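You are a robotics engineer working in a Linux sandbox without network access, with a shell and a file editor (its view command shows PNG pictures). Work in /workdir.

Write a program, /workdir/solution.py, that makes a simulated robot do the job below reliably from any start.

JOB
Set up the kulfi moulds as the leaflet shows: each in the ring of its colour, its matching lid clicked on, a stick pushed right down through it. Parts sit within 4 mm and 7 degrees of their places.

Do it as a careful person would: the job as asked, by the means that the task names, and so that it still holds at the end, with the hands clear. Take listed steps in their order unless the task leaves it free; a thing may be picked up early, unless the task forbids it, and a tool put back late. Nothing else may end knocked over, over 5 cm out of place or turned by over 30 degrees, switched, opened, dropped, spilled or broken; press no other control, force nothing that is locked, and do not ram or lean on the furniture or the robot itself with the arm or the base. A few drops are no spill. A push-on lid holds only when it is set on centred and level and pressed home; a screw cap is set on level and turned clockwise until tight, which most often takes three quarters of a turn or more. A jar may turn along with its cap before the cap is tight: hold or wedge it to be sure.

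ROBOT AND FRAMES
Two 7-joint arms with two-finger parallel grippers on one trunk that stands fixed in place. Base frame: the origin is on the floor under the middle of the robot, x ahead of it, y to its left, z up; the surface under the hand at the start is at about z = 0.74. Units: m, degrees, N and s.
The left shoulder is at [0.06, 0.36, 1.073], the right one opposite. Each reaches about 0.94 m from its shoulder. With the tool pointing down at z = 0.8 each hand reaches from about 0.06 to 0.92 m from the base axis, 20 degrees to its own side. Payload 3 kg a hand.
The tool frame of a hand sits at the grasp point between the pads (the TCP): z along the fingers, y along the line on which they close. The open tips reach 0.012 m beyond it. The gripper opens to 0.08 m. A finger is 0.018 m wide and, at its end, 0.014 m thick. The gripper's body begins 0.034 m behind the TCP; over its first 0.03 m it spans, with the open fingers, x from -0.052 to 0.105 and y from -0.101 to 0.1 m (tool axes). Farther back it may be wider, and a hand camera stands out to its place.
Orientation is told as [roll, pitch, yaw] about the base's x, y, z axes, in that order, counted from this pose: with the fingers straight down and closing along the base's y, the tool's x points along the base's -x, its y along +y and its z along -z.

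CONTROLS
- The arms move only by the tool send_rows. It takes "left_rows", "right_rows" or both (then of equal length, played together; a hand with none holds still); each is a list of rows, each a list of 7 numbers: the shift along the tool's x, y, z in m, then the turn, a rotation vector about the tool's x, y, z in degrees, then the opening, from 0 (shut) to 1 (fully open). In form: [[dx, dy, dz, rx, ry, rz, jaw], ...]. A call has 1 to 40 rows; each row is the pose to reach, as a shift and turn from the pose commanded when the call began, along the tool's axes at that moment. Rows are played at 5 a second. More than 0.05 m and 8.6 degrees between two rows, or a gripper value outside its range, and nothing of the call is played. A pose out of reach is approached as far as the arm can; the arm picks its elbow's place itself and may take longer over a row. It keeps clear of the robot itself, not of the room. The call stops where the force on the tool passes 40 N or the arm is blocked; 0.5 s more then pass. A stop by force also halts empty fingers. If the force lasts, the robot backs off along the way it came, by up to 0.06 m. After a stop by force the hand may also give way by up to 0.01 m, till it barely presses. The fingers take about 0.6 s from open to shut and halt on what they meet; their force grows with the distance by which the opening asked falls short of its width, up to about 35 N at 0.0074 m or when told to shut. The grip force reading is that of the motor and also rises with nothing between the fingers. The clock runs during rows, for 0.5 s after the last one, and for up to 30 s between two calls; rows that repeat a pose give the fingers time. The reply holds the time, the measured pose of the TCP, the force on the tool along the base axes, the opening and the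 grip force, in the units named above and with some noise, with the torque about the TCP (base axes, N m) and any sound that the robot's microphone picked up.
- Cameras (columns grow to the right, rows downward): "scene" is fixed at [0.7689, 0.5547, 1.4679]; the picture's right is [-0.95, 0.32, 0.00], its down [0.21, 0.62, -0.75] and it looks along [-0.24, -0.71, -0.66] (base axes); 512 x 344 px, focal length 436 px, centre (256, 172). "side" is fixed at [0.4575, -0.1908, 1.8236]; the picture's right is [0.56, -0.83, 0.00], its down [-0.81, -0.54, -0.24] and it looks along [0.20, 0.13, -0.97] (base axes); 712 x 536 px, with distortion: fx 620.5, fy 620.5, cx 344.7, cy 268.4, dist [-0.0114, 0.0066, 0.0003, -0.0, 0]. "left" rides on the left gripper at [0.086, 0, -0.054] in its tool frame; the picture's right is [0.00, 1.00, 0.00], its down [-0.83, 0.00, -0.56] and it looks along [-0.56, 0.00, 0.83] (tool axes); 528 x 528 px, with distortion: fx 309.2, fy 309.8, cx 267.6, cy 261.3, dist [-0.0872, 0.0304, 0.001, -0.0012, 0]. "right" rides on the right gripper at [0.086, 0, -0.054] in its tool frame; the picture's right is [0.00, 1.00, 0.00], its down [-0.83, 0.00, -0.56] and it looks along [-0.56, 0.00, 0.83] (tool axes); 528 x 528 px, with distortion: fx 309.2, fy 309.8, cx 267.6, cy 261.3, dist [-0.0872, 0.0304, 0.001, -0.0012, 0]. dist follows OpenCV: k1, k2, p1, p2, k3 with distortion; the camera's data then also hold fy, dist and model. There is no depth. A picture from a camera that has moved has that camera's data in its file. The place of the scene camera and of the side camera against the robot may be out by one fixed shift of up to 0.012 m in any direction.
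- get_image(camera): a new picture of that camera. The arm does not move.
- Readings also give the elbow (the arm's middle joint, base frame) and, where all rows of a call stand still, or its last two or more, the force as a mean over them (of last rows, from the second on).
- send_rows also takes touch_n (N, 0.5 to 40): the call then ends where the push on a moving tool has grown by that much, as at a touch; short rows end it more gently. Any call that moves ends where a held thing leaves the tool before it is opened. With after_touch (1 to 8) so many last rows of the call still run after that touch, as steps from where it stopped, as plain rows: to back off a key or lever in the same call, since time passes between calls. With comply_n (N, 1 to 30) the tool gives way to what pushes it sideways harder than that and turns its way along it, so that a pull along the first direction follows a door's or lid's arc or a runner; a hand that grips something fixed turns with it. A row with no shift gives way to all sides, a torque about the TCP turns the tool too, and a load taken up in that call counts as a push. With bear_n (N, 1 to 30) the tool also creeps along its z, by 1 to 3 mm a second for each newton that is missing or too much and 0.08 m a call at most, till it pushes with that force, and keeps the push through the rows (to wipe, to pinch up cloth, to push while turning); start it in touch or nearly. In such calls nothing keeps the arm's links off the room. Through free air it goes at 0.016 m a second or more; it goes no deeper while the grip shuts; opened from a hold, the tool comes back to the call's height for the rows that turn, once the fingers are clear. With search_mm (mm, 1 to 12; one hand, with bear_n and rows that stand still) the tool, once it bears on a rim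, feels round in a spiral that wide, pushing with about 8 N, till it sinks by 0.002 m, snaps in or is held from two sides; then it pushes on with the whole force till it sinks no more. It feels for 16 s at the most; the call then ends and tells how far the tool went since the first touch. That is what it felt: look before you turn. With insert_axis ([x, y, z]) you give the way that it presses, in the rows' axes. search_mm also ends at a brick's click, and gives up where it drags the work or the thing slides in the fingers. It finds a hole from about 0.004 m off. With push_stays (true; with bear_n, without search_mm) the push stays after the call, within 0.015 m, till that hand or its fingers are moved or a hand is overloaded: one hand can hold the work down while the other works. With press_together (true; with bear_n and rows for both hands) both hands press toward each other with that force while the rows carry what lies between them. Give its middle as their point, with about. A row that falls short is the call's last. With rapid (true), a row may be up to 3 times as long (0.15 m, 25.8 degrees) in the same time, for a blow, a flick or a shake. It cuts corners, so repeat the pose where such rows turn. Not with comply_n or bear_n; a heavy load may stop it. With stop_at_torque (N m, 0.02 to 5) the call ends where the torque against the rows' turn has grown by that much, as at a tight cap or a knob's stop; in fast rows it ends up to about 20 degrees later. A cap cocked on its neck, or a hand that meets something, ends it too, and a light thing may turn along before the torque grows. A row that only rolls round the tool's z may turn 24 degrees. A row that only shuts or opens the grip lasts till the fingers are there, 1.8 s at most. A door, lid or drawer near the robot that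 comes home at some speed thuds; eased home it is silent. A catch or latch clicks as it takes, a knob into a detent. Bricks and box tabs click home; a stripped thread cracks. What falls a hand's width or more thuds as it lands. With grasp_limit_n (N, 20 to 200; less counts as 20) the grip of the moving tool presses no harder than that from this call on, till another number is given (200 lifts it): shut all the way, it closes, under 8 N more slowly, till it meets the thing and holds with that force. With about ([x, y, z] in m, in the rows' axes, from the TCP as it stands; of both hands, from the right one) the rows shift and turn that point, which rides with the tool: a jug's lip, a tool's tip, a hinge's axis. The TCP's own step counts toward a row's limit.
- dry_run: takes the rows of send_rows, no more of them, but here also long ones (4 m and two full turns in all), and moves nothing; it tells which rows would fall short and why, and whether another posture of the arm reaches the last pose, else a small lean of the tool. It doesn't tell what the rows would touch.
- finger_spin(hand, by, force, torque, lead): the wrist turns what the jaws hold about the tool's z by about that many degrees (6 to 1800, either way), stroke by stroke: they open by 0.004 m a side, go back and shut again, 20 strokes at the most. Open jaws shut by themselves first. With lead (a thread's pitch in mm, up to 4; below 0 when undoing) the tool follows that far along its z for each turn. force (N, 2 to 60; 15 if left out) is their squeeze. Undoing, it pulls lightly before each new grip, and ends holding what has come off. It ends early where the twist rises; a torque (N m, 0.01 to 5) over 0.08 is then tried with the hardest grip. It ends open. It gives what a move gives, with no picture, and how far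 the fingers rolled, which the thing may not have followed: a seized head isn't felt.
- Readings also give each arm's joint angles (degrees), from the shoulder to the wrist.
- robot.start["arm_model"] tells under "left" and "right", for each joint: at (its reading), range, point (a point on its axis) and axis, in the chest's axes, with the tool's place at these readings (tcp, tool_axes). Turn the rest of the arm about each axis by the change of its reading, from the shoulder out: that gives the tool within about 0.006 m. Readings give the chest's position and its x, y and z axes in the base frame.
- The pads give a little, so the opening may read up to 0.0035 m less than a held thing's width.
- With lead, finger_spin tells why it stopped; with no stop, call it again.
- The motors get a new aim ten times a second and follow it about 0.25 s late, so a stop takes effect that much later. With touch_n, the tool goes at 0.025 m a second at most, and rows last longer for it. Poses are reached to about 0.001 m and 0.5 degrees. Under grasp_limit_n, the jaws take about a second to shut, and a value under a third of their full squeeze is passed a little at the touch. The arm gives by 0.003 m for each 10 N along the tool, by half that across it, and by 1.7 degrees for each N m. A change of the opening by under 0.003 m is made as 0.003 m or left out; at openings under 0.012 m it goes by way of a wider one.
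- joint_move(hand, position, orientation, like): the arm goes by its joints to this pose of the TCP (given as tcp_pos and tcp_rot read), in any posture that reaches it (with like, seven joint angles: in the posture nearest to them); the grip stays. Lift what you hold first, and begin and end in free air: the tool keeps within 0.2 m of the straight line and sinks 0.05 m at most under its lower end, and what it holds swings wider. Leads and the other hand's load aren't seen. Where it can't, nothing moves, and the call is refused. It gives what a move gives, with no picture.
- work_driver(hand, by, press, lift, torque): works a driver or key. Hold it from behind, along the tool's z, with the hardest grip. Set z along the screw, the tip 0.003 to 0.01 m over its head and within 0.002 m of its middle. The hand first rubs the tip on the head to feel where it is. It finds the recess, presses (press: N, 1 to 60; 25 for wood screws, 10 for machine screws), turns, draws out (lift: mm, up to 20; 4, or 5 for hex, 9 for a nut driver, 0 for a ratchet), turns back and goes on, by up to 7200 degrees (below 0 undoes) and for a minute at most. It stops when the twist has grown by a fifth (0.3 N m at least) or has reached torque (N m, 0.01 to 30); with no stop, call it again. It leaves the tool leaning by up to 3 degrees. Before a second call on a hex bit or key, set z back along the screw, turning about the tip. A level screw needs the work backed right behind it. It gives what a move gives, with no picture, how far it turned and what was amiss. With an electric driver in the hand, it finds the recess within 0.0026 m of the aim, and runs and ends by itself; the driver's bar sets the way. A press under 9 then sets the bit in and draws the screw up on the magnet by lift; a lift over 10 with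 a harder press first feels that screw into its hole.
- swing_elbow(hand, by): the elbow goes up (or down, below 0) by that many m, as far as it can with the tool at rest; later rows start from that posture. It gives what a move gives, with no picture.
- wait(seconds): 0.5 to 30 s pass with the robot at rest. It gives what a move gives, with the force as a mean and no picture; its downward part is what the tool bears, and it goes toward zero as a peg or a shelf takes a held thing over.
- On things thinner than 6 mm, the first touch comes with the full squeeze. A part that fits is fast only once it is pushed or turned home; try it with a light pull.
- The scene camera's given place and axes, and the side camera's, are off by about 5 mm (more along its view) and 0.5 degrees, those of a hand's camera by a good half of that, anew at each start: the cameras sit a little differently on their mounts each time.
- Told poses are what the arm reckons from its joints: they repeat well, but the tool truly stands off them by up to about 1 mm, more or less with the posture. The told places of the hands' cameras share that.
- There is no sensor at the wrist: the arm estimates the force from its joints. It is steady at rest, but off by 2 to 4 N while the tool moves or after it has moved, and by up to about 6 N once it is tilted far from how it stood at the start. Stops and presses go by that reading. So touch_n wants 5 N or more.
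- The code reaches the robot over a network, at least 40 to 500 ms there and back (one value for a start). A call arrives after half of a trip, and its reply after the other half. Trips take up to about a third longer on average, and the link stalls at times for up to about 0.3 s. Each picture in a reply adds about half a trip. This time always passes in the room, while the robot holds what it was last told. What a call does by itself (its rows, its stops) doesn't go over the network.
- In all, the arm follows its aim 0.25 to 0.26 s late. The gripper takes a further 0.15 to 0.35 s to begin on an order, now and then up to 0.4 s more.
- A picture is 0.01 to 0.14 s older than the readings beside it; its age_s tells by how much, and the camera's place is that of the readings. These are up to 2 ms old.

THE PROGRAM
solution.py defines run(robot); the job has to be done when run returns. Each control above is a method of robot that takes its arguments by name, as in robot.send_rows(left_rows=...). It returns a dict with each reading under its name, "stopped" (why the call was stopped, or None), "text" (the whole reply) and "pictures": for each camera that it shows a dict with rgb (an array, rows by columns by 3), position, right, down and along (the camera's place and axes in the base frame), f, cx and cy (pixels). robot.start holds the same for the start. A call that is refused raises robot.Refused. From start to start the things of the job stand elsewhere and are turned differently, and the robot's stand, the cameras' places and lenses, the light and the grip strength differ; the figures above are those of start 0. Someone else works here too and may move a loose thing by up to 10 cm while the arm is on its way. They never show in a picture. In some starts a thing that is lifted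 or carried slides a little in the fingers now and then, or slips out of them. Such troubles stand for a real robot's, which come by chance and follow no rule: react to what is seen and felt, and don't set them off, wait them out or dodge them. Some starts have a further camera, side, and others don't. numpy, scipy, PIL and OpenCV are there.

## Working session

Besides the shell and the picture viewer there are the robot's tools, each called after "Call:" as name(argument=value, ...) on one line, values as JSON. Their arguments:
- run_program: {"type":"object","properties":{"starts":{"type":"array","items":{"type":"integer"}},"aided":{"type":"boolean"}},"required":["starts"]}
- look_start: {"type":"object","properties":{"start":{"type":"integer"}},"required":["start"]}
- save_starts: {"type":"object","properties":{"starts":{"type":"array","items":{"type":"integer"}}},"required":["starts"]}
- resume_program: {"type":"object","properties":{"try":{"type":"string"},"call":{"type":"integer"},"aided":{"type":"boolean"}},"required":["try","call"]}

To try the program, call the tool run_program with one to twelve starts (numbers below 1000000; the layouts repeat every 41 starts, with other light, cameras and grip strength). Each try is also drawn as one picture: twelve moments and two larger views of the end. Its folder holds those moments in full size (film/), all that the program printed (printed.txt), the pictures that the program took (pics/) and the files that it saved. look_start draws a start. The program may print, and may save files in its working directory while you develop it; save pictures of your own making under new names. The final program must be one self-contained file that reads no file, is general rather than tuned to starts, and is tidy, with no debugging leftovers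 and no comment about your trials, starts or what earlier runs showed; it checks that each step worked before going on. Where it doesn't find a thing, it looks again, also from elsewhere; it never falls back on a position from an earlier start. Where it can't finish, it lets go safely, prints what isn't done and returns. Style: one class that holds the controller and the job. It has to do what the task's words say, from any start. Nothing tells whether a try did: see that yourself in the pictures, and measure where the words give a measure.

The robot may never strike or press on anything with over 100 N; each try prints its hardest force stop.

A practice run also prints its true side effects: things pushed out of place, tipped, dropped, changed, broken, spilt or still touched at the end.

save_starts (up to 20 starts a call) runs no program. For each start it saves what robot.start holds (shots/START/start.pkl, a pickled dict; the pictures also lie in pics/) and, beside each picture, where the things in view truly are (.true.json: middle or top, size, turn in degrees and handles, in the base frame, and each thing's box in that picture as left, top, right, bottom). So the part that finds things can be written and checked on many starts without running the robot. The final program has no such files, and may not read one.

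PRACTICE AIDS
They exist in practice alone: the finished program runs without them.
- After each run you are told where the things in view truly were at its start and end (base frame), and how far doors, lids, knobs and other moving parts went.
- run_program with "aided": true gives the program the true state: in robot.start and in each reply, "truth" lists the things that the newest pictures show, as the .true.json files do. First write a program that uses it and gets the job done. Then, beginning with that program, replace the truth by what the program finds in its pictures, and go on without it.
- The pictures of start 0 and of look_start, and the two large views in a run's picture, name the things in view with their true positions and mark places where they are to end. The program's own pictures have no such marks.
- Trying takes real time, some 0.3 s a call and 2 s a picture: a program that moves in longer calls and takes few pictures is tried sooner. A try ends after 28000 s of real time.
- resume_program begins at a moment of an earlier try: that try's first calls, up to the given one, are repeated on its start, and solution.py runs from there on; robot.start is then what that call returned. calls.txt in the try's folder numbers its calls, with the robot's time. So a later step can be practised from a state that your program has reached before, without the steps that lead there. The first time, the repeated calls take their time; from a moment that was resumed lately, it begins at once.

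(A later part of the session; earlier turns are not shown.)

```bash
cd /workdir; cat src/b_see.py
```

```text
class KulfiJob:
    """The robot's controller, what it knows of the scene, and the job."""

    def __init__(self, robot):
        self.robot = robot
        self.reading = robot.start
        self.arms = {hand: self.describe_arm(hand) for hand in HANDS}
        self.balance = {}
        self.rack = None
        self.order = []
        self.holder = None
        self.parts = []

    def describe_arm(self, hand):
        """The arm's dimensions from its model, and the state kept for its hand."""
        model = self.robot.start["arm_model"][hand]
        points, tcp = np.array(model["point"]), np.array(model["tcp"])
        along = np.array(model["tool_axes"][2])
        wrist = tcp - points[5]
        position, axes = self.measured(hand)
        return SimpleNamespace(
            shoulder=points[1] + self.robot.start["chest position"],
            span=np.linalg.norm(points[3] - points[1]) + np.linalg.norm(points[4] - points[3]),
            length=wrist @ along, offset=np.linalg.norm(np.cross(wrist, along)),
            side=1.0 if hand == "left" else -1.0, roll_range=model["range"][6],
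            aim=(position, axes), yaw=0.0, opening=0.08, held=None,
            mounts=[], camera_error=np.zeros(6))

    # ---------------------------------------------------------------- pictures

    def look(self, camera):
        return self.make_view(camera, self.robot.get_image(camera=camera)["pictures"][camera])

    def make_view(self, camera, picture):
        """Prepares a picture: colour masks, edge features, hidden pixels and the camera's pose."""
        image = cv2.GaussianBlur(picture["rgb"].astype(np.float32), (0, 0), 0.7)
        image = (image * self.white_balance(camera, image)).astype(np.float32)
        hue, saturation, value = cv2.split(cv2.cvtColor(image, cv2.COLOR_RGB2HSV))
        hue = (hue + 105.0) % 360.0 - 105.0
        masks = {colour: (hue > low) & (hue < high) & (saturation > least) & (value > 8)
                 for colour, (low, high, least) in HUES.items()}
        reddish = hue + 40.0 * saturation > 25.0
        masks["red"] &= reddish
        masks["pink"] &= ~reddish
        red, green, blue = cv2.split(image)
        hidden = np.ones(hue.shape, np.float32)
        hidden[5:-5, 5:-5] = 0.0
        view = SimpleNamespace(
            told=(np.array(picture["position"], float),
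                  np.array([picture["right"], picture["down"], picture["along"]], float).T),
            focal=np.array([picture["f"], picture.get("fy", picture["f"])]),
            centre=np.array([picture["cx"], picture["cy"]]),
            distortion=np.array(picture.get("dist", np.zeros(5)), float),
            masks={colour: mask.astype(np.float32) for colour, mask in masks.items()},
            features=cv2.merge([red - green, green - blue, (red + green + blue) / 4.5])
            * np.float32(110.0 / np.median(value)),
            hidden=hidden)
        view.position, view.axes = view.told
        if camera in HANDS:
            self.mount_view(camera, view)
        return view

    def white_balance(self, camera, image):
        """Channel gains that give the board its usual colour, taken once for each camera."""
        if camera not in self.balance:
            hue, saturation, _ = cv2.split(cv2.cvtColor(image, cv2.COLOR_RGB2HSV))
            wood = image[(hue > 18) & (hue < 40) & (saturation > 0.3) & (saturation < 0.66)]
            if len(wood) < 0.03 * hue.size:
                return np.ones(3)
            self.balance[camera] = WOOD_RGB / np.median(wood / wood[:, 1:2], axis=0)
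        return self.balance[camera]

    def mount_view(self, hand, view):
        """Gives a hand camera's view its corrected pose and the tool's, and hides the fingers."""
        arm = self.arms[hand]
        position, axes = self.measured(hand)
        arm.mounts.append(np.column_stack([axes.T @ view.axes, axes.T @ (view.position - position)]))
        mount = np.mean(arm.mounts, axis=0)
        view.tool = view.axes @ mount[:, :3].T
        view.tcp = view.position - view.tool @ mount[:, 3]
        view.position, view.axes = self.true_camera(view, arm.camera_error)
        corners = [np.array(list(itertools.product(*zip(*box))))
                   for box in finger_boxes(self.reading[hand + "_grip_width"])]
        corners.append(np.array(list(itertools.product((-0.02, 0.02), (-0.1, 0.1), (-0.06, -0.036)))))
        fingers = painted(view, [view.tcp + box @ view.tool.T for box in corners], grow=3)
        view.hidden = np.maximum(view.hidden, fingers)

    @staticmethod
    def true_camera(view, error):
        position, axes = view.told
        return position + axes @ error[:3], axes @ turned(error[3:])

    @staticmethod
    def without(view, parts):
        """The view with the pixels that some parts cover hidden as well."""
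        solids = [solid for part in parts for solid in solid_points(part.kind, part.foot, part.axis, 16)]
        return SimpleNamespace(**{**vars(view), "hidden": np.maximum(view.hidden, painted(view, solids, 2))})

    # ---------------------------------------------------------------- the rack

    @staticmethod
    def ring_centres(rack):
        """The six rings' centres for a rack pose [x, y, yaw]."""
        return (np.append(rack[:2], PLATE) + RING_SLOTS[:, :1] * heading(rack[2])
                + RING_SLOTS[:, 1:] * heading(rack[2] + 90.0))

    def seat(self, kind, colour):
        """Where the foot of a part belongs."""
        return np.append(self.ring_centres(self.rack)[self.order.index(colour), :2], SHAPES[kind].seat)

    def spot_rack(self, views):
        """Seeks the grid of six coloured rings, and reads each ring's colour."""
        cell = 0.003
        xs, ys = (np.arange(low, high, cell) for low, high in WORK_AREA.T)
        plane = np.stack(np.broadcast_arrays(xs[:, None], ys, PLATE), axis=-1)
        distance = cell * np.hypot(*np.mgrid[-12:13, -12:13])
        band, hole = np.abs(distance - 0.026) < 0.004, distance < 0.016
        kernel = (band / band.sum() - hole / hole.sum()).astype(np.float32)
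        ringness = np.zeros((len(COLOURS),) + plane.shape[:2], np.float32)
        for view in views:
            pixels = project(view, plane)
            for layer, colour in zip(ringness, COLOURS):
                np.maximum(layer, cv2.filter2D(sample(view.masks[colour], pixels), -1, kernel), out=layer)
        any_ring, best = ringness.max(axis=0), (0.0, None, None)
        for yaw in np.arange(-90.0, 90.0, 3.0):
            slots = np.round(self.ring_centres([0.0, 0.0, yaw])[:, :2] / cell).astype(int)
            total = sum(np.roll(any_ring, -slot, axis=(0, 1)) for slot in slots) / len(slots)
            i, j = np.unravel_index(total.argmax(), total.shape)
            if total[i, j] > best[0]:
                best = (total[i, j], np.array([xs[i], ys[j], yaw]), slots + [i, j])
        if best[0] < 0.45:
            return False
        self.rack = best[1]
        if not self.order:
            shares = ringness[:, best[2][:, 0], best[2][:, 1]].T
            self.order = [COLOURS[k] for k in linear_sum_assignment(shares, maximize=True)[1]]
        return True

    def fit_rack(self, views, reaches, camera_error=None):
        """Refines the rack's pose on the rings' edges; given a camera error, refines that too."""
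        centre = np.append(self.rack[:2], PLATE)
        rings = [circle(ring, UP, RING_RADIUS, 40) for ring in self.ring_centres(self.rack)]

        def pixels(view, ring, x):
            if camera_error is not None:
                view.position, view.axes = self.true_camera(view, camera_error + x[5:])
            return project(view, centre + [x[0], x[1], 0.0] + (ring - centre) @ turned(x[2:5]).T)

        def marks(x):
            return [(view, loop_normals(pixels(view, ring, x)), colour,
                     lambda x, view=view, ring=ring: pixels(view, ring, x))
                    for view in views for ring, colour in zip(rings, self.order)]

        spread = [0.01, 0.01, 0.0003, 0.0003, 0.05] + [0.003] * 3 + [0.005] * 3
        x, support = fit_edges(marks, spread[:5] if camera_error is None else spread, reaches)
        if support < 0.45:
            return False
        self.rack = self.rack + [x[0], x[1], np.degrees(x[4])]
        if camera_error is not None:
            camera_error += x[5:]
            for view in views:
                view.position, view.axes = self.true_camera(view, camera_error)
        return True

    # ---------------------------------------------------------------- the parts

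    @staticmethod
    def fit_part(views, part, shifts, turns=(), pivot=None, reaches=(8, 4, 2, 2), lowest=-1.0):
        """Fits a part's outline, letting it shift along and turn about the given vectors.

        Each vector's length is the expected size of that change. Marks under the height lowest
        are left out. Returns the fitted copy, with the share of its outline that was seen.
        """
        shape = SHAPES[part.kind]
        pivot = part.foot if pivot is None else pivot
        twists = np.array([np.append(shift, np.zeros(3)) for shift in shifts]
                          + [np.append(np.zeros(3), turn) for turn in turns])

        def motion(x):
            twist = x @ twists
            return pivot + twist[:3], turned(twist[3:])

        def placed(x):
            origin, turn = motion(x)
            return origin + turn @ (part.foot - pivot), turn @ part.axis

        def group(view, x, points, normals, colour):
            origin, turn = motion(x)
            keep = points[:, 2] > lowest
            local = (points[keep] - origin) @ turn
            return view, normals[keep], colour, lambda y: project(view, motion(y)[0] + local @ motion(y)[1].T)

        def marks(x):
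            foot, axis = placed(x)
            groups = []
            for view in views:
                groups.append(group(view, x, *outline(view, part.kind, foot, axis), part.colour))
                if shape.mouth:
                    middle = foot + shape.mouth[1] * axis
                    mouth, eye = circle(middle, axis, shape.mouth[0]), unit(view.position - middle)
                    near = (mouth - middle) @ eye > -0.2 * shape.mouth[0]
                    if eye @ axis > 0.25:
                        groups.append(group(view, x, mouth[near], loop_normals(project(view, mouth))[near], None))
            return [found for found in groups if len(found[1])]

        x, support = fit_edges(marks, np.ones(len(twists)), reaches)
        foot, axis = placed(x)
        return SimpleNamespace(**{**vars(part), "foot": foot, "axis": axis, "support": support})

    def unexplained(self, view, part):
        """The view with what is known to share a part's colour, or to stand before it, hidden."""
        distance = np.linalg.norm(part.foot[:2] - view.position[:2])
        others = [other for other in self.parts if other.name != part.name and other.state != "lost"
                  and (other.state == "held" or other.colour == part.colour and other.state == "set"
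                       or other.kind != "stick" and 0.03 < np.linalg.norm(other.foot[:2] - part.foot[:2])
                       and np.linalg.norm(other.foot[:2] - view.position[:2]) < distance)]
        view = self.without(view, others)
        if part.colour in self.order:
            ring = circle(np.append(self.seat("mould", part.colour)[:2], PLATE), UP, RING_RADIUS + 0.002)
            view.hidden = np.maximum(view.hidden, painted(view, [ring], 2))
        return view

    @staticmethod
    def template(view, part):
        """Masks of the visible pixels inside a part's outline and just around it."""
        solids = solid_points(part.kind, part.foot, part.axis, 24)
        inside = painted(view, solids)
        grow = int(np.clip(0.12 * np.sqrt(inside.sum()), 3, 9))
        return inside, painted(view, solids, grow) - painted(view, solids, 1)

    def likeness(self, view, part):
        """How well a part's colour fills just its outline, and how much of the outline shows."""
        inside, around = self.template(view, part)
        shown, mask = 1.0 - view.hidden, view.masks[part.colour]
        hull = cv2.convexHull(project(view, np.vstack(solid_points(part.kind, part.foot, part.axis, 12)))
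                              .astype(np.float32))
        seen = (inside * shown).sum()
        if seen < 40 or (around * shown).sum() < 10:
            return 0.0, 0.0
        fill = (mask * inside * shown).sum() / seen
        spill = (mask * around * shown).sum() / (around * shown).sum()
        return fill - 1.5 * spill, min(1.0, seen / cv2.contourArea(hull))

    def slide_onto_colour(self, view, part):
        """Shifts a supposed part over its surface to where its colour best fills its outline."""
        inside, around = self.template(view, part)
        x, y, width, height = cv2.boundingRect((inside + around).astype(np.uint8))
        if inside.sum() < 30 or around.sum() < 10:
            return
        kernel = (inside / inside.sum() - 0.7 * around / around.sum())[y:y + height, x:x + width]
        pad = max(width, height) // 2
        mask = np.pad(np.where(view.hidden > 0, 0.4, view.masks[part.colour]).astype(np.float32), pad,
                      constant_values=0.4)
        scores = cv2.matchTemplate(mask[y:y + height + 2 * pad, x:x + width + 2 * pad],
                                   kernel.astype(np.float32), cv2.TM_CCORR)
        middle = part.foot + part.axis * SHAPES[part.kind].length / 2.0
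        shift = np.array(cv2.minMaxLoc(scores)[3]) - pad
        part.foot = part.foot + on_plane(view, project(view, middle) + shift, middle[2]) - middle

    def candidates(self, view, part):
        """Poses in which a mould or lid would explain one of the view's patches of its colour."""
        mask = cv2.morphologyEx(view.masks[part.colour] * (1.0 - view.hidden), cv2.MORPH_OPEN, np.ones((3, 3)))
        _, _, stats, centres = cv2.connectedComponentsWithStats(mask.astype(np.uint8))
        half = SHAPES[part.kind].length / 2.0
        for blob in 1 + np.argsort(-stats[1:, cv2.CC_STAT_AREA])[:5]:
            middle = on_plane(view, centres[blob], BOARD + half)
            scale = view.focal[0] / np.linalg.norm(middle - view.position)
            if (np.all((WORK_AREA[0] < middle[:2]) & (middle[:2] < WORK_AREA[1]))
                    and 4e-4 < stats[blob, cv2.CC_STAT_AREA] / scale ** 2 < 1e-2):
                guess = SimpleNamespace(**{**vars(part), "foot": middle - half * UP, "axis": UP})
                for _ in range(2):
                    self.slide_onto_colour(view, guess)
                yield guess

    def locate(self, views, part):
        """Seeks a loose mould or lid in some views; where it is found, notes its pose."""
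        best, best_score = None, 0.62
        blank = SimpleNamespace(**{**vars(part), "foot": np.append(views[0].position[:2], BOARD)})
        for view in views:
            for guess in self.candidates(self.unexplained(view, blank), part):
                rates = np.array([self.likeness(self.unexplained(other, guess), guess) for other in views])
                weights = np.where(rates[:, 1] > 0.45, rates[:, 1], 0.0)
                score = rates[:, 0] @ weights / (weights.sum() + 0.1)
                if score > best_score:
                    best, best_score = guess, score
        if best is None:
            return False
        best = self.fit_part([self.without(view, self.held_parts()) for view in views], best,
                             np.diag([0.01, 0.01, 0.0005]))
        if best.support < 0.4:
            return False
        part.foot, part.axis, part.state = best.foot, best.axis, "loose"
        return True

    def held_parts(self):
        return [part for part in self.parts if part.state == "held"]

    def spot_sticks(self, views):
        """The upright sticks that several views agree on: thin bamboo-coloured lines."""
        cell, shape = 0.002, SHAPES["stick"]
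        xs, ys = (np.arange(middle - 0.35, middle + 0.35, cell) for middle in self.rack[:2])
        votes, voters = np.zeros((len(xs), len(ys))), np.zeros((len(xs), len(ys)))
        for view in views:
            mask = cv2.morphologyEx(view.masks["bamboo"], cv2.MORPH_CLOSE, np.ones((3, 3)))
            wide = cv2.morphologyEx(mask, cv2.MORPH_OPEN, cv2.getStructuringElement(cv2.MORPH_ELLIPSE, (17, 17)))
            unknown = np.maximum(wide, view.hidden)
            for height, sign in [(h, 1.0) for h in np.linspace(0.55, 0.96, 6)] + [(1.06, -1.0), (1.12, -1.0)]:
                level = np.stack(np.broadcast_arrays(xs[:, None], ys, BOARD + height * shape.length), axis=-1)
                pixels = project(view, level)
                shown = 1.0 - sample(unknown, pixels, outside=1.0)
                votes += sign * shown * sample(mask, pixels)
                voters += shown * (sign > 0)
        score, sticks = cv2.GaussianBlur(votes / (voters + 4.0), (0, 0), 0.7), []
        while len(sticks) < len(COLOURS) and score.max() > 0.3:
            i, j = np.unravel_index(score.argmax(), score.shape)
            score[np.hypot(xs[:, None] - xs[i], ys - ys[j]) < 0.028] = 0.0
            guess = SimpleNamespace(name=f"stick {len(sticks) + 1}", kind="stick", colour="bamboo",
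                                    foot=np.array([xs[i], ys[j], BOARD]), axis=UP, state="loose")
            stick = self.fit_stick(views, guess, 0.003)
            if stick.support > 0.35:
                sticks.append(stick)
        return sticks

    def fit_stick(self, views, stick, spread):
        """Fits a stick that stands in its holder, where it may lean a little."""
        return self.fit_part(views, stick, spread * np.eye(3)[:2], 0.008 * np.eye(3)[:2],
                             stick.foot + 0.1 * stick.axis, (4, 3, 2, 2), BOARD + HOLDER_HEIGHT + 0.005)
```

```bash
cd /workdir; cat tools/t1.py; cat tools/base.py; cat solution.py
```

```text
import sys,pickle,json,time
src=open('src/a_head.py').read()+open('src/b_see.py').read()+'''
    def measured(self, hand):
        axes = Rotation.from_euler("xyz", self.reading[hand + "_tcp_rot"], degrees=True).as_matrix()
        return np.array(self.reading[hand + "_tcp_pos"]), axes @ TOOL_DOWN
'''
exec(src)
out={}
for s in range(40):
    st=pickle.load(open(f'shots/{s}/start.pkl','rb')); T=json.load(open(f'shots/{s}/pics/000_scene.true.json'))['things']
    t0=time.time()
    job=KulfiJob(SimpleNamespace(start=st))
    views=[job.make_view(h,st['pictures'][h]) for h in HANDS]
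    ok=job.spot_rack(views); sk=np.mean([t['centre'] for t in T if 'stick' in t['name']],0)
    if not ok: print(s,'no rack'); continue
    line=f"{s} rack {np.round((job.rack[:2]-sk[:2]+[0.15,0])*1000)} {job.rack[2]} {''.join(c[:2] for c in job.order)} "
    job.parts=[SimpleNamespace(name=f'{c} {k}',kind=k,colour=c,state='lost',foot=None,axis=UP) for k in ('mould','lid') for c in job.order]
    tr={t['name'].replace('mould lid','lid'):t for t in T}
    for rep in range(2):
        for p in job.parts:
            if p.state=='lost': job.locate(views,p)
    for p in job.parts:
        if p.state=='lost': line+=f' [{p.name} LOST]'
        elif p.name in tr: line+=' %.0f'%(1000*np.linalg.norm(p.foot[:2]-tr[p.name]['centre'][:2]))
        else: line+=' '+str(np.round(p.foot[:2]-job.rack[:2],2))
    t1=time.time()
    sticks=job.spot_sticks(views)
    S=np.array([t['centre'] for t in T if 'stick' in t['name']])
    line+=' sticks '+' '.join('%.0f'%(1000*np.linalg.norm(S[:,:2]-(k.foot+0.06*k.axis)[:2],axis=1).min()) for k in sticks)
    print(line,'%.1f %.1f'%(t1-t0,time.time()-t1))
    out[s]=dict(rack=np.r_[sk[0]-0.15,sk[1],0],parts={p.name:(np.array(tr[p.name]['centre'][:2]) if p.name in tr else (p.foot[:2] if p.foot is not None else None)) for p in job.parts},sticks=S[:,:2])
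pickle.dump(out,open('tools/layouts.pkl','wb'))
import numpy as np, time, pickle
from scipy.spatial.transform import Rotation as Rot
R0=np.diag([-1.,1.,-1.])
def rot_of(rpy): return Rot.from_euler('xyz',rpy,degrees=True).as_matrix()@R0
def orient(yaw,tilt=0.):
    return Rot.from_euler('z',yaw,degrees=True).as_matrix()@Rot.from_euler('y',-tilt,degrees=True).as_matrix()@R0
class B:
    def __init__(s,robot):
        s.r=robot; s.last=robot.start; s.jaw={'left':1.,'right':1.}; s.n=0
    def pose(s,h): return np.array(s.last[h+'_tcp_pos']),rot_of(s.last[h+'_tcp_rot'])
    def move(s,h,p,R=None,jaw=None,step=0.03,turn=8.,hold=0,**kw):
        p0,R0_=s.pose(h)
        if R is None: R=R0_
        if jaw is None: jaw=s.jaw[h]
        s.jaw[h]=jaw
        d=R0_.T@(np.array(p)-p0); w=Rot.from_matrix(R0_.T@R).as_rotvec(degrees=True)
        n=int(max(1,np.ceil(np.linalg.norm(d)/step),np.ceil(np.linalg.norm(w)/turn)))
        rows=[[*(d*k/n),*(w*k/n),jaw] for k in range(1,n+1)]
        rows+= [rows[-1]]*hold
        rows=[[float(x) for x in r] for r in rows]
        t=time.time()
        s.last=s.r.send_rows(**{h+'_rows':rows},**kw)
        p1,R1=s.pose(h)
        print('move',h,np.round(p,4),'n',n,'err',np.round((p1-p)*1000,1),np.round(Rot.from_matrix(R1@R.T).as_rotvec(degrees=True),2),'t',s.last['time_s'],'stop',s.last['stopped'],'F',s.last[h+'_contact_force'],'w',s.last[h+'_grip_width'],s.last[h+'_grasp_force'],'q',s.last[h+'_joint angles'],list(s.last.get('pictures',{})),'real %.1f'%(time.time()-t))
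        return s.last
    def pic(s,c):
        t=time.time()
        r=s.r.get_image(camera=c)
        print('pic',c,'real %.1f'%(time.time()-t), r.get('time_s'))
        s.n+=1
        pickle.dump((r,s.last if 'pictures' not in s.last else {k:v for k,v in s.last.items() if k!='pictures'}),open(f'shot_{s.n:03d}_{c}.pkl','wb'))
        return r
import numpy as np, time, pickle
from scipy.spatial.transform import Rotation as Rot
R0=np.diag([-1.,1.,-1.])
def rot_of(rpy): return Rot.from_euler('xyz',rpy,degrees=True).as_matrix()@R0
def orient(yaw,tilt=0.):
    return Rot.from_euler('z',yaw,degrees=True).as_matrix()@Rot.from_euler('y',-tilt,degrees=True).as_matrix()@R0
class B:
    def __init__(s,robot):
        s.r=robot; s.last=robot.start; s.jaw={'left':1.,'right':1.}; s.n=0
    def pose(s,h): return np.array(s.last[h+'_tcp_pos']),rot_of(s.last[h+'_tcp_rot'])
    def move(s,h,p,R=None,jaw=None,step=0.03,turn=8.,hold=0,**kw):
        p0,R0_=s.pose(h)
        if R is None: R=R0_
        if jaw is None: jaw=s.jaw[h]
        s.jaw[h]=jaw
        d=R0_.T@(np.array(p)-p0); w=Rot.from_matrix(R0_.T@R).as_rotvec(degrees=True)
        n=int(max(1,np.ceil(np.linalg.norm(d)/step),np.ceil(np.linalg.norm(w)/turn)))
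        rows=[[*(d*k/n),*(w*k/n),jaw] for k in range(1,n+1)]
        rows+= [rows[-1]]*hold
        rows=[[float(x) for x in r] for r in rows]
        t=time.time()
        s.last=s.r.send_rows(**{h+'_rows':rows},**kw)
        p1,R1=s.pose(h)
        print('move',h,np.round(p,4),'n',n,'err',np.round((p1-p)*1000,1),np.round(Rot.from_matrix(R1@R.T).as_rotvec(degrees=True),2),'t',s.last['time_s'],'stop',s.last['stopped'],'F',s.last[h+'_contact_force'],'w',s.last[h+'_grip_width'],s.last[h+'_grasp_force'],'q',s.last[h+'_joint angles'],list(s.last.get('pictures',{})),'real %.1f'%(time.time()-t))
        return s.last
    def pic(s,c):
        t=time.time()
        r=s.r.get_image(camera=c)
        print('pic',c,'real %.1f'%(time.time()-t), r.get('time_s'))
        s.n+=1
        pickle.dump((r,s.last if 'pictures' not in s.last else {k:v for k,v in s.last.items() if k!='pictures'}),open(f'shot_{s.n:03d}_{c}.pkl','wb'))
        return r
def run(robot):
    b=B(robot); h='right'
    def tr(name):
        for t in robot.get_image(camera='right')['truth']:
            if name in t['name']: print('   ',t['name'],t['centre'],t['tilt'],t['foot_top_z'])
    def ex(r):
        e=[l for l in r['text'].split('\n') if not l.startswith(('left_','right_','chest','time_s','right joints'))]
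        if e: print('   extra',e, [k for k in r if not k.startswith(('left_','right_'))])
    for k in range(14):
        rows=[[0,0,0.0015,0,0,0,0]]*3
        b.last=r=robot.send_rows(right_rows=rows); print('lid',r['right_tcp_pos'],r['right_contact_force'],r['stopped']); ex(r)
        if r['right_contact_force'][2]>34 or r['stopped']: break
    tr('yellow')
    for k in range(20):
        rows=[[0,0,-0.003,0,0,0,0]]*3
        b.last=r=robot.send_rows(right_rows=rows); print('up',r['right_tcp_pos'],r['right_contact_force'],r['stopped']); ex(r)
        if r['right_tcp_pos'][2]>0.858: break
    tr('yellow')
    for rows in ([[0,0,0,0,0,0,1]],[[-0.4,0,0,0,0,0,1]],[[-0.1,0,0,0,0,0,1],[-0.2,0,0,0,0,0,1],[-0.3,0,0,0,0,0,1]]):
        r=robot.dry_run(right_rows=rows); print(r)
```

View /workdir/start0/pics/000_scene.png

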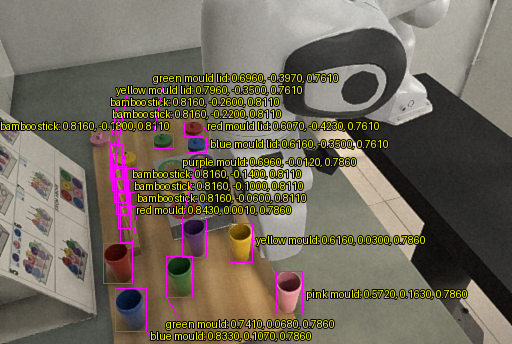

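View /workdir/start0/pics/000_side.png

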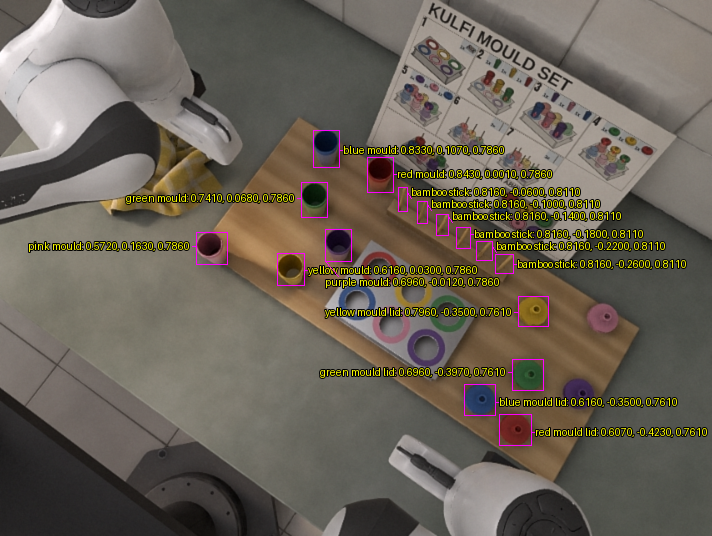

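View /workdir/start0/pics/000_left.png

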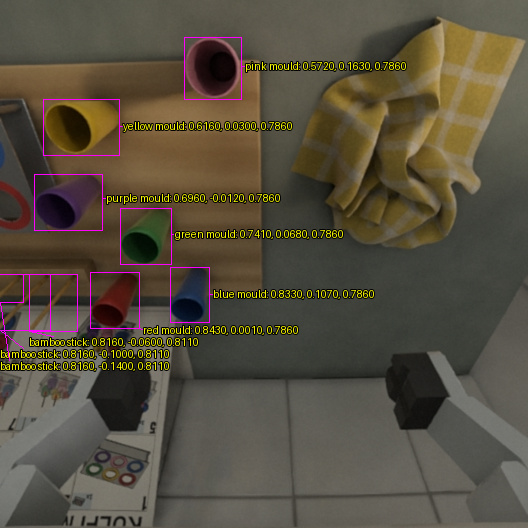

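View /workdir/start0/pics/000_right.png

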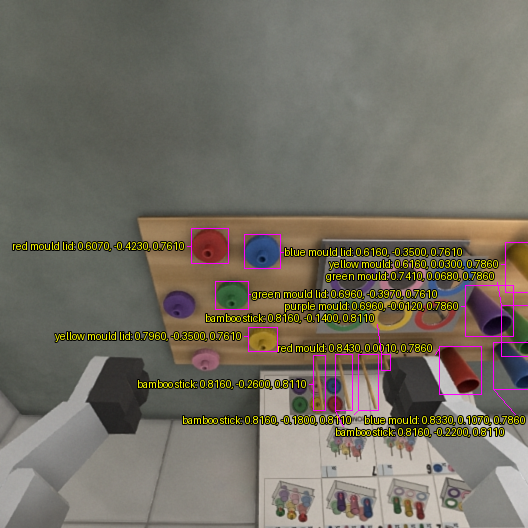

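```bash
cd /workdir; ls runs/004_start0 runs/004_start0/pics; cat runs/004_start0/printed.txt | cut -c1-260
```

```text
runs/004_start0:
calls.txt
film
film.png
pics
printed.txt
shot_001_right.pkl
shot_002_right.pkl
shot_003_right.pkl
shot_004_right.pkl
shot_005_right.pkl
shot_006_right.pkl
shot_007_right.pkl
shot_008_right.pkl
shot_009_right.pkl
shot_010_right.pkl
shot_011_right.pkl
shot_012_right.pkl
shot_013_right.pkl
shot_014_right.pkl
shot_015_right.pkl
shot_016_right.pkl
shot_017_right.pkl
shot_018_right.pkl
shot_019_right.pkl
shot_020_right.pkl
shot_021_right.pkl
solution.py

runs/004_start0/pics:
000_left.json
000_left.png
000_right.json
000_right.png
000_scene.json
000_scene.png
000_side.json
000_side.png
005_right.json
005_right.png
007_right.json
007_right.png
010_right.json
010_right.png
012_right.json
012_right.png
016_right.json
016_right.png
019_right.json
019_right.png
023_right.json
023_right.png
027_right.json
027_right.png
029_right.json
029_right.png
032_right.json
032_right.png
037_right.json
037_right.png
040_right.json
040_right.png
066_right.json
066_right.png
070_right.json
070_right.png
074_right.json
074_right.png
076_right.json
076_right.png
079_right.json
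079_right.png
081_right.json
081_right.png
086_right.json
086_right.png
132_right.json
132_right.png
136_right.json
136_right.png
move left [0.45 0.4  1.05] n 10 err [ 0.4 -0.3  0. ] [0.  0.  0.1] t 3.4 stop None F [1.5, -0.1, -0.6] w 0.08 0.1 q [0.4, -26.1, -6.0, 148.3, -3.1, 57.7, -3.2] [] real 2.5
move right [0.616 0.03  0.92 ] n 15 err [ 0.  -0.6 -0.4] [-0.1  0.  -0.1] t 7.4 stop None F [-0.1, 0.2, 0.8] w 0.08 0.0 q [22.3, 32.9, 14.8, 95.7, -10.1, 52.7, 41.2] [] real 2.9
   extra []
move right [0.616 0.03  0.92 ] n 1 err [ 0.3 -0.1 -0.2] [0. 0. 0.] t 8.5 stop None F [0.1, 0.1, 1.6] w 0.08 0.0 q [22.4, 33.0, 14.8, 95.6, -10.2, 52.7, 41.2] [] real 0.9
   extra []
pic right real 0.7 None
move right [0.616 0.03  0.82 ] n 5 err [-0.3  0.4  0.2] [ 0.1 -0.   0. ] t 10.9 stop None F [-0.8, -0.3, -0.1] w 0.08 0.1 q [24.0, 42.3, 12.6, 95.8, -12.5, 43.2, 42.6] [] real 1.4
   extra []
pic right real 0.7 None
move right [0.616 0.03  0.82 ] n 1 err [-0.3  0.4  0.4] [0. 0. 0.] t 15.4 stop None F [-0.8, -0.2, 0.0] w 0.0421 19.5 q [24.0, 42.3, 12.6, 95.9, -12.4, 43.2, 42.6] [] real 7.3
   extra []
pic right real 1.3 None
move right [0.616 0.03  0.92 ] n 4 err [ 0.  -0.9 -0.2] [0. 0. 0.] t 17.4 stop None F [-0.1, 0.2, 0.6] w 0.0421 19.8 q [22.7, 32.7, 14.3, 95.9, -9.7, 52.6, 40.9] [] real 4.6
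   extra []
pic right real 0.9 None
move right [ 0.7    -0.1596  0.92  ] n 7 err [ 0.5  0.  -0.2] [ 0.14  0.14 -0.2 ] t 20.2 stop None F [1.7, -0.7, 0.2] w 0.0421 19.3 q [1.4, 32.1, 18.3, 97.8, -12.0, 52.2, -20.3] [] real 4.2
   extra []
move right [ 0.7    -0.1596  0.89  ] n 1 err [-0.3  0.4 -0.2] [ 0.   -0.28  0.3 ] t 21.3 stop None F [-0.7, -0.2, 1.7] w 0.0421 19.3 q [2.0, 34.4, 17.6, 98.8, -13.3, 48.5, -19.8] [] real 1.9
   extra []
pic right real 1.0 None
move right [ 0.7    -0.1596  0.84  ] n 5 err [ 0.1 -0.9  0. ] [0. 0. 0.] t 23.6 stop None F [-0.8, -0.2, -1.1] w 0.0421 19.6 q [2.9, 39.3, 16.1, 98.7, -14.9, 43.8, -19.0] [] real 3.6
   extra []
move right [ 0.7    -0.1596  0.815 ] n 13 err [ 0.4  0.2 11.2] [0. 0. 0.] t 26.2 stop stopped in row 9 (right hand): the force on the tool changed by as much as was asked; the commanded pose now lies on the row's line, as far along as the tool got F [-0.4, 0.3
   extra ["stopped in row 9 (right hand): the force on the tool changed by as much as was asked; the commanded pose now lies on the row's line, as far along as the tool got"]
pic right real 1.2 None
    yellow mould [0.701, -0.159, 0.793] 1 [0.755, 0.83]
    yellow mould lid [0.796, -0.35, 0.761] 0 [0.749, 0.774]
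move right [ 0.7004 -0.1594  0.8262] n 1 err [0.  0.1 0. ] [0. 0. 0.] t 28.6 stop None F [-0.4, 0.4, 1.1] w 0.0562 0.0 q [3.3, 40.8, 15.7, 98.4, -15.3, 42.6, -18.7] [] real 3.9
   extra []
move right [ 0.7    -0.1596  0.92  ] n 4 err [-0.8  0.   0.1] [0. 0. 0.] t 30.4 stop None F [-1.5, 0.1, 0.2] w 0.0562 0.1 q [1.8, 31.6, 18.0, 98.5, -12.0, 51.5, -20.6] [] real 1.2
   extra []
pic right real 0.7 None
    yellow mould [0.701, -0.159, 0.792] 0 [0.755, 0.83]
    yellow mould lid [0.796, -0.35, 0.761] 0 [0.749, 0.774]
move right [ 0.796 -0.35   0.92 ] n 8 err [ 0.7 -0.7  0.3] [ 0.1  0.4 -0.1] t 33.3 stop None F [-0.2, -1.0, 0.7] w 0.036 0.1 q [-14.4, 45.1, 21.1, 76.5, -16.7, 61.9, -80.9] [] real 1.6
   extra []
move right [ 0.796 -0.35   0.83 ] n 4 err [-0.1  0.6 -0.3] [-0.1 -0.3 -0. ] t 35.1 stop None F [-0.5, -1.2, 1.1] w 0.036 0.1 q [-13.1, 52.4, 18.9, 77.4, -18.7, 53.4, -79.7] [] real 1.2
   extra []
pic right real 0.7 None
move right [ 0.796 -0.35   0.775] n 6 err [0.4 0.  0.3] [-0.1  0.  -0. ] t 37.6 stop None F [-1.4, 0.8, 0.3] w 0.036 0.1 q [-12.1, 58.2, 17.5, 75.3, -19.7, 49.6, -79.4] [] real 1.5
   extra []
pic right real 0.6 None
move right [ 0.796 -0.35   0.775] n 1 err [0.4 0.  0.3] [ 0.1 -0.   0. ] t 40.8 stop None F [-1.3, 0.7, 0.2] w 0.0142 35.2 q [-12.1, 58.2, 17.5, 75.3, -19.7, 49.6, -79.4] [] real 5.5
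   extra []
pic right real 1.3 None
move right [ 0.796 -0.35   0.92 ] n 5 err [-0.7 -0.2 -0.6] [0. 0. 0.] t 43.1 stop None F [0.1, 0.8, 1.8] w 0.0142 34.6 q [-14.0, 44.6, 20.4, 77.3, -16.3, 61.1, -80.9] [] real 4.0
   extra []
move right [ 0.7    -0.1596  0.92  ] n 8 err [-0.5 -0.1 -0.2] [-0.21  0.07  0.3 ] t 45.6 stop None F [-0.6, -0.6, -0.6] w 0.0142 34.9 q [3.1, 31.7, 16.4, 98.0, -11.1, 52.1, -21.1] [] real 4.5
   extra []
move right [ 0.7    -0.1596  0.92  ] n 1 err [ 0.6 -0.1  0.3] [ 0.21 -0.07 -0.2 ] t 46.8 stop None F [-1.2, 0.3, 0.8] w 0.0142 35.1 q [3.0, 31.7, 16.5, 98.0, -10.7, 51.7, -21.0] [] real 2.0
   extra []
pic right real 0.9 None
move right [ 0.7    -0.1596  0.865 ] n 6 err [ 0.3 -0.4 -0.4] [0. 0. 0.] t 49.3 stop None F [-0.3, 1.2, -0.3] w 0.0142 35.2 q [2.7, 36.9, 16.6, 98.7, -13.4, 46.3, -19.4] [] real 3.2
   extra []
move right [ 0.7    -0.1596  0.862 ] n 1 err [-0.2 -0.1 -0.2] [ 0.  -0.   0.1] t 50.4 stop None F [-0.4, 1.6, -0.5] w 0.0142 35.0 q [2.7, 37.1, 16.5, 98.8, -13.5, 46.0, -19.4] [] real 1.7
   extra []
pic right real 0.8 None
lid [0.6997, -0.1598, 0.8611] [-0.2, 1.4, -0.8] None
   extra []
lid [0.6997, -0.1598, 0.8601] [-0.4, 1.6, -0.8] None
   extra []
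lid [0.6996, -0.1597, 0.859] [-0.3, 1.6, -0.7] None
   extra []
lid [0.6997, -0.1596, 0.858] [-0.3, 1.0, -1.2] None
   extra []
lid [0.6996, -0.1596, 0.8571] [-0.5, 1.2, -1.9] None
   extra []
lid [0.6998, -0.1599, 0.856] [-0.3, 1.5, -1.3] None
   extra []
lid [0.6998, -0.1598, 0.8548] [0.1, 1.2, -0.8] None
   extra []
lid [0.6998, -0.1597, 0.854] [-0.3, 1.0, -0.8] None
   extra []
lid [0.7003, -0.1585, 0.853] [-0.6, -0.1, 0.0] None
   extra []
lid [0.7001, -0.1587, 0.8519] [0.3, -0.1, -0.1] None
   extra []
lid [0.7002, -0.1587, 0.8511] [-0.1, 0.3, 0.1] None
   extra []
lid [0.7002, -0.1587, 0.8499] [-0.3, 0.7, 0.2] None
   extra []
lid [0.7002, -0.1586, 0.8489] [-0.5, 0.6, -0.1] None
   extra []
lid [0.7003, -0.1587, 0.8485] [-0.3, 0.8, 1.8] None
   extra []
lid [0.7003, -0.1587, 0.8485] [-0.4, 0.8, 2.9] None
   extra []
lid [0.7005, -0.1586, 0.8484] [-0.6, 0.8, 4.5] None
   extra []
lid [0.7004, -0.1588, 0.8482] [-1.0, 0.4, 6.2] None
   extra []
lid [0.7, -0.159, 0.8482] [-0.7, 0.8, 7.6] None
   extra []
lid [0.7008, -0.1587, 0.8481] [-2.0, 0.0, 9.4] None
   extra []
lid [0.7007, -0.1589, 0.8481] [-1.6, 0.4, 10.9] None
   extra []
pic right real 1.5 None
    yellow mould [0.701, -0.158, 0.792] 0 [0.755, 0.83]
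    yellow mould lid [0.701, -0.158, 0.834] 0 [0.822, 0.847]
move right [ 0.7007 -0.1589  0.8481] n 1 err [-0.1  0.  -0.6] [-0.07  0.07 -0.  ] t 80.6 stop None F [-1.3, 0.3, 0.3] w 0.0322 0.0 q [3.1, 38.6, 16.0, 98.6, -14.0, 44.4, -19.0] [] real 5.1
   extra []
move right [ 0.7    -0.1596  0.93  ] n 3 err [-1.4 -0.1 -5.1] [ 0.07 -0.07  0.  ] t 82.1 stop None F [0.0, 0.2, 0.1] w 0.0322 0.1 q [1.9, 31.1, 17.8, 98.6, -11.4, 51.8, -20.6] [] real 1.2
   extra []
pic right real 0.7 None
    yellow mould [0.701, -0.158, 0.793] 0 [0.755, 0.83]
    yellow mould lid [0.701, -0.158, 0.835] 0 [0.822, 0.847]
move right [ 0.816 -0.26   0.92 ] n 6 err [ 0.8 -0.5 -0.6] [-0.2  0.5 -0. ] t 84.7 stop None F [0.6, 0.8, 0.4] w 0.0241 0.1 q [-5.7, 51.7, 21.2, 64.9, -18.1, 66.9, -74.6] [] real 1.4
   extra []
move right [ 0.816 -0.26   0.9  ] n 1 err [-0.5  0.4  0.2] [-0.  -0.1 -0.2] t 85.8 stop None F [-0.3, 0.3, 0.6] w 0.0241 0.0 q [-5.6, 52.6, 20.9, 66.1, -18.4, 64.8, -74.2] [] real 0.7
   extra []
pic right real 0.8 None
move right [ 0.816 -0.26   0.868] n 4 err [ 0.3 -0.2  0.4] [0. 0. 0.] t 87.9 stop None F [-1.0, 0.0, 0.9] w 0.0241 0.2 q [-5.3, 55.2, 20.2, 66.2, -18.9, 62.1, -74.0] [] real 1.3
   extra []
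pic right real 0.8 None
move right [ 0.816 -0.26   0.868] n 1 err [ 0.5  0.1 -0.4] [0. 0. 0.] t 91.0 stop None F [-0.8, 0.1, 0.4] w 0.0047 35.1 q [-5.3, 55.3, 20.2, 66.2, -18.9, 62.1, -74.0] [] real 3.5
   extra []
pic right real 1.1 None
move right [ 0.816 -0.26   0.91 ] n 6 err [-0.7  0.1  0.1] [0. 0. 0.] t 93.5 stop None F [0.1, 0.6, -0.3] w 0.0047 35.1 q [-5.5, 51.9, 20.8, 65.9, -18.0, 65.7, -74.4] [] real 3.5
   extra []
pic right real 1.0 None
move right [ 0.816 -0.26   1.   ] n 3 err [-0.6  0.4  0.3] [0. 0. 0.] t 95.4 stop None F [-0.3, 1.6, 0.7] w 0.0047 35.3 q [-5.0, 47.6, 21.6, 59.8, -16.4, 75.7, -75.6] [] real 2.6
   extra []
move right [ 0.7    -0.1596  1.    ] n 6 err [ 0.2 -1.2 -0.2] [-0.14 -0.14 -0.  ] t 97.6 stop None F [0.0, 1.7, -0.3] w 0.0047 35.1 q [1.5, 26.1, 18.6, 94.6, -9.5, 60.8, -22.0] [] real 3.4
   extra []
move right [ 0.7    -0.1596  0.975 ] n 3 err [ 0.   0.8 -1. ] [-0.14 -0.14  0.1 ] t 99.1 stop None F [0.3, 1.2, 0.6] w 0.0047 34.7 q [1.9, 27.7, 18.3, 96.0, -10.1, 57.9, -21.5] [] real 2.5
   extra []
pic right real 0.9 None
    bamboo stick [0.816, -0.06, 0.811] 0 [0.749, 0.874]
    bamboo stick [0.816, -0.1, 0.811] 0 [0.749, 0.874]
    bamboo stick [0.816, -0.14, 0.811] 0 [0.749, 0.874]
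    bamboo stick [0.816, -0.18, 0.811] 0 [0.749, 0.874]
    bamboo stick [0.816, -0.22, 0.811] 0 [0.749, 0.874]
    bamboo stick [0.7, -0.158, 0.918] 0 [0.856, 0.981]
stick [0.7002, -0.159, 0.9715] [0.0, 0.4, 0.6] None
   extra []
stick [0.7003, -0.1589, 0.9685] [0.8, -1.0, 0.0] None
   extra []
stick [0.7005, -0.1589, 0.9652] [-0.6, -0.2, 0.5] None
   extra []
stick [0.7001, -0.1588, 0.9623] [-0.4, 0.1, 1.2] None
   extra []
stick [0.7004, -0.1588, 0.9599] [-0.9, 0.4, 3.0] None
   extra []
stick [0.7008, -0.1585, 0.9584] [-1.2, -0.2, 5.3] None
   extra []
stick [0.7012, -0.1586, 0.9559] [-1.5, -0.4, 5.6] None
   extra []
stick [0.7008, -0.1586, 0.9536] [-0.8, 0.2, 5.4] None
   extra []
stick [0.7006, -0.1583, 0.9508] [-1.4, -0.2, 4.6] None
   extra []
stick [0.7004, -0.1586, 0.9476] [-1.0, -0.5, 4.9] None
   extra []
stick [0.7004, -0.1585, 0.9442] [-0.1, 0.7, 4.7] None
   extra []
stick [0.7009, -0.1584, 0.9417] [-0.3, 0.6, 4.3] None
   extra []
stick [0.7006, -0.1587, 0.9377] [-0.8, 0.6, 3.2] None
   extra []
stick [0.7012, -0.1584, 0.9356] [-1.5, -0.4, 3.9] None
   extra []
stick [0.7008, -0.1588, 0.9324] [-1.8, 1.1, 4.5] None
   extra []
stick [0.7004, -0.1583, 0.9295] [-1.6, 0.7, 6.6] None
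   extra []
stick [0.7007, -0.1588, 0.9265] [-1.2, 0.3, 5.2] None
   extra []
stick [0.7009, -0.1583, 0.9235] [-0.6, 0.1, 5.8] None
   extra []
stick [0.7011, -0.1586, 0.9201] [-1.5, 1.1, 5.9] None
   extra []
stick [0.7007, -0.1584, 0.9177] [-0.8, 1.4, 7.0] None
   extra []
stick [0.7009, -0.1585, 0.9138] [0.3, 1.2, 4.5] None
   extra []
stick [0.701, -0.1588, 0.9115] [0.0, 0.2, 3.9] None
   extra []
stick [0.7009, -0.1586, 0.909] [0.4, -0.6, 4.8] None
   extra []
stick [0.7007, -0.1586, 0.9056] [0.3, -0.4, 4.2] None
   extra []
stick [0.7009, -0.1587, 0.9023] [0.9, 0.8, 4.6] None
   extra []
stick [0.7007, -0.1585, 0.8995] [1.2, -0.1, 5.3] None
   extra []
stick [0.7011, -0.1586, 0.8957] [-0.1, 0.2, 5.0] None
   extra []
stick [0.7007, -0.1587, 0.8931] [-0.1, -0.4, 4.7] None
   extra []
stick [0.7004, -0.1591, 0.8904] [-0.3, 0.4, 4.9] None
   extra []
stick [0.7008, -0.1592, 0.8869] [0.7, 0.3, 4.4] None
   extra []
stick [0.7007, -0.159, 0.8846] [-0.5, -0.5, 4.7] None
   extra []
stick [0.7005, -0.1588, 0.8808] [-0.6, 1.0, 4.4] None
   extra []
stick [0.7007, -0.159, 0.878] [-1.2, 0.8, 4.7] None
   extra []
stick [0.7005, -0.1589, 0.876] [-1.6, 0.6, 5.9] None
   extra []
stick [0.7017, -0.1587, 0.8758] [-3.7, 0.3, 11.3] None
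   extra []
stick [0.702, -0.1585, 0.8758] [-4.5, -0.5, 16.4] None
   extra []
stick [0.7023, -0.1585, 0.8761] [-5.1, 0.0, 21.3] None
   extra []
stick [0.7025, -0.1583, 0.8761] [-5.3, -0.5, 26.2] None
   extra []
pic right real 1.6 None
    bamboo stick [0.816, -0.06, 0.811] 0 [0.749, 0.874]
    bamboo stick [0.816, -0.1, 0.811] 0 [0.749, 0.874]
    bamboo stick [0.816, -0.14, 0.811] 0 [0.749, 0.874]
    bamboo stick [0.816, -0.18, 0.811] 0 [0.749, 0.874]
    bamboo stick [0.816, -0.22, 0.811] 0 [0.749, 0.874]
    bamboo stick [0.702, -0.158, 0.82] 1 [0.758, 0.883]
move right [ 0.7025 -0.1583  0.8761] n 1 err [ 0.3 -0.6  0. ] [0. 0. 0.] t 154.1 stop None F [-1.1, 0.3, -0.3] w 0.0238 0.0 q [3.2, 36.0, 16.1, 98.1, -12.7, 47.3, -20.1] [] real 7.6
   extra []
move right [ 0.7    -0.1596  0.95  ] n 3 err [ -2.3   0.4 -15.3] [0. 0. 0.] t 155.7 stop None F [0.3, -0.1, 1.3] w 0.0238 0.1 q [2.3, 30.0, 17.4, 98.5, -10.8, 52.8, -21.1] [] real 1.1
   extra []
pic right real 0.8 None
    bamboo stick [0.816, -0.06, 0.811] 0 [0.749, 0.874]
    bamboo stick [0.816, -0.1, 0.811] 0 [0.749, 0.874]
    bamboo stick [0.816, -0.14, 0.811] 0 [0.749, 0.874]
    bamboo stick [0.816, -0.18, 0.811] 0 [0.749, 0.874]
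    bamboo stick [0.816, -0.22, 0.811] 0 [0.749, 0.874]
    bamboo stick [0.701, -0.159, 0.82] 0 [0.758, 0.883]
```

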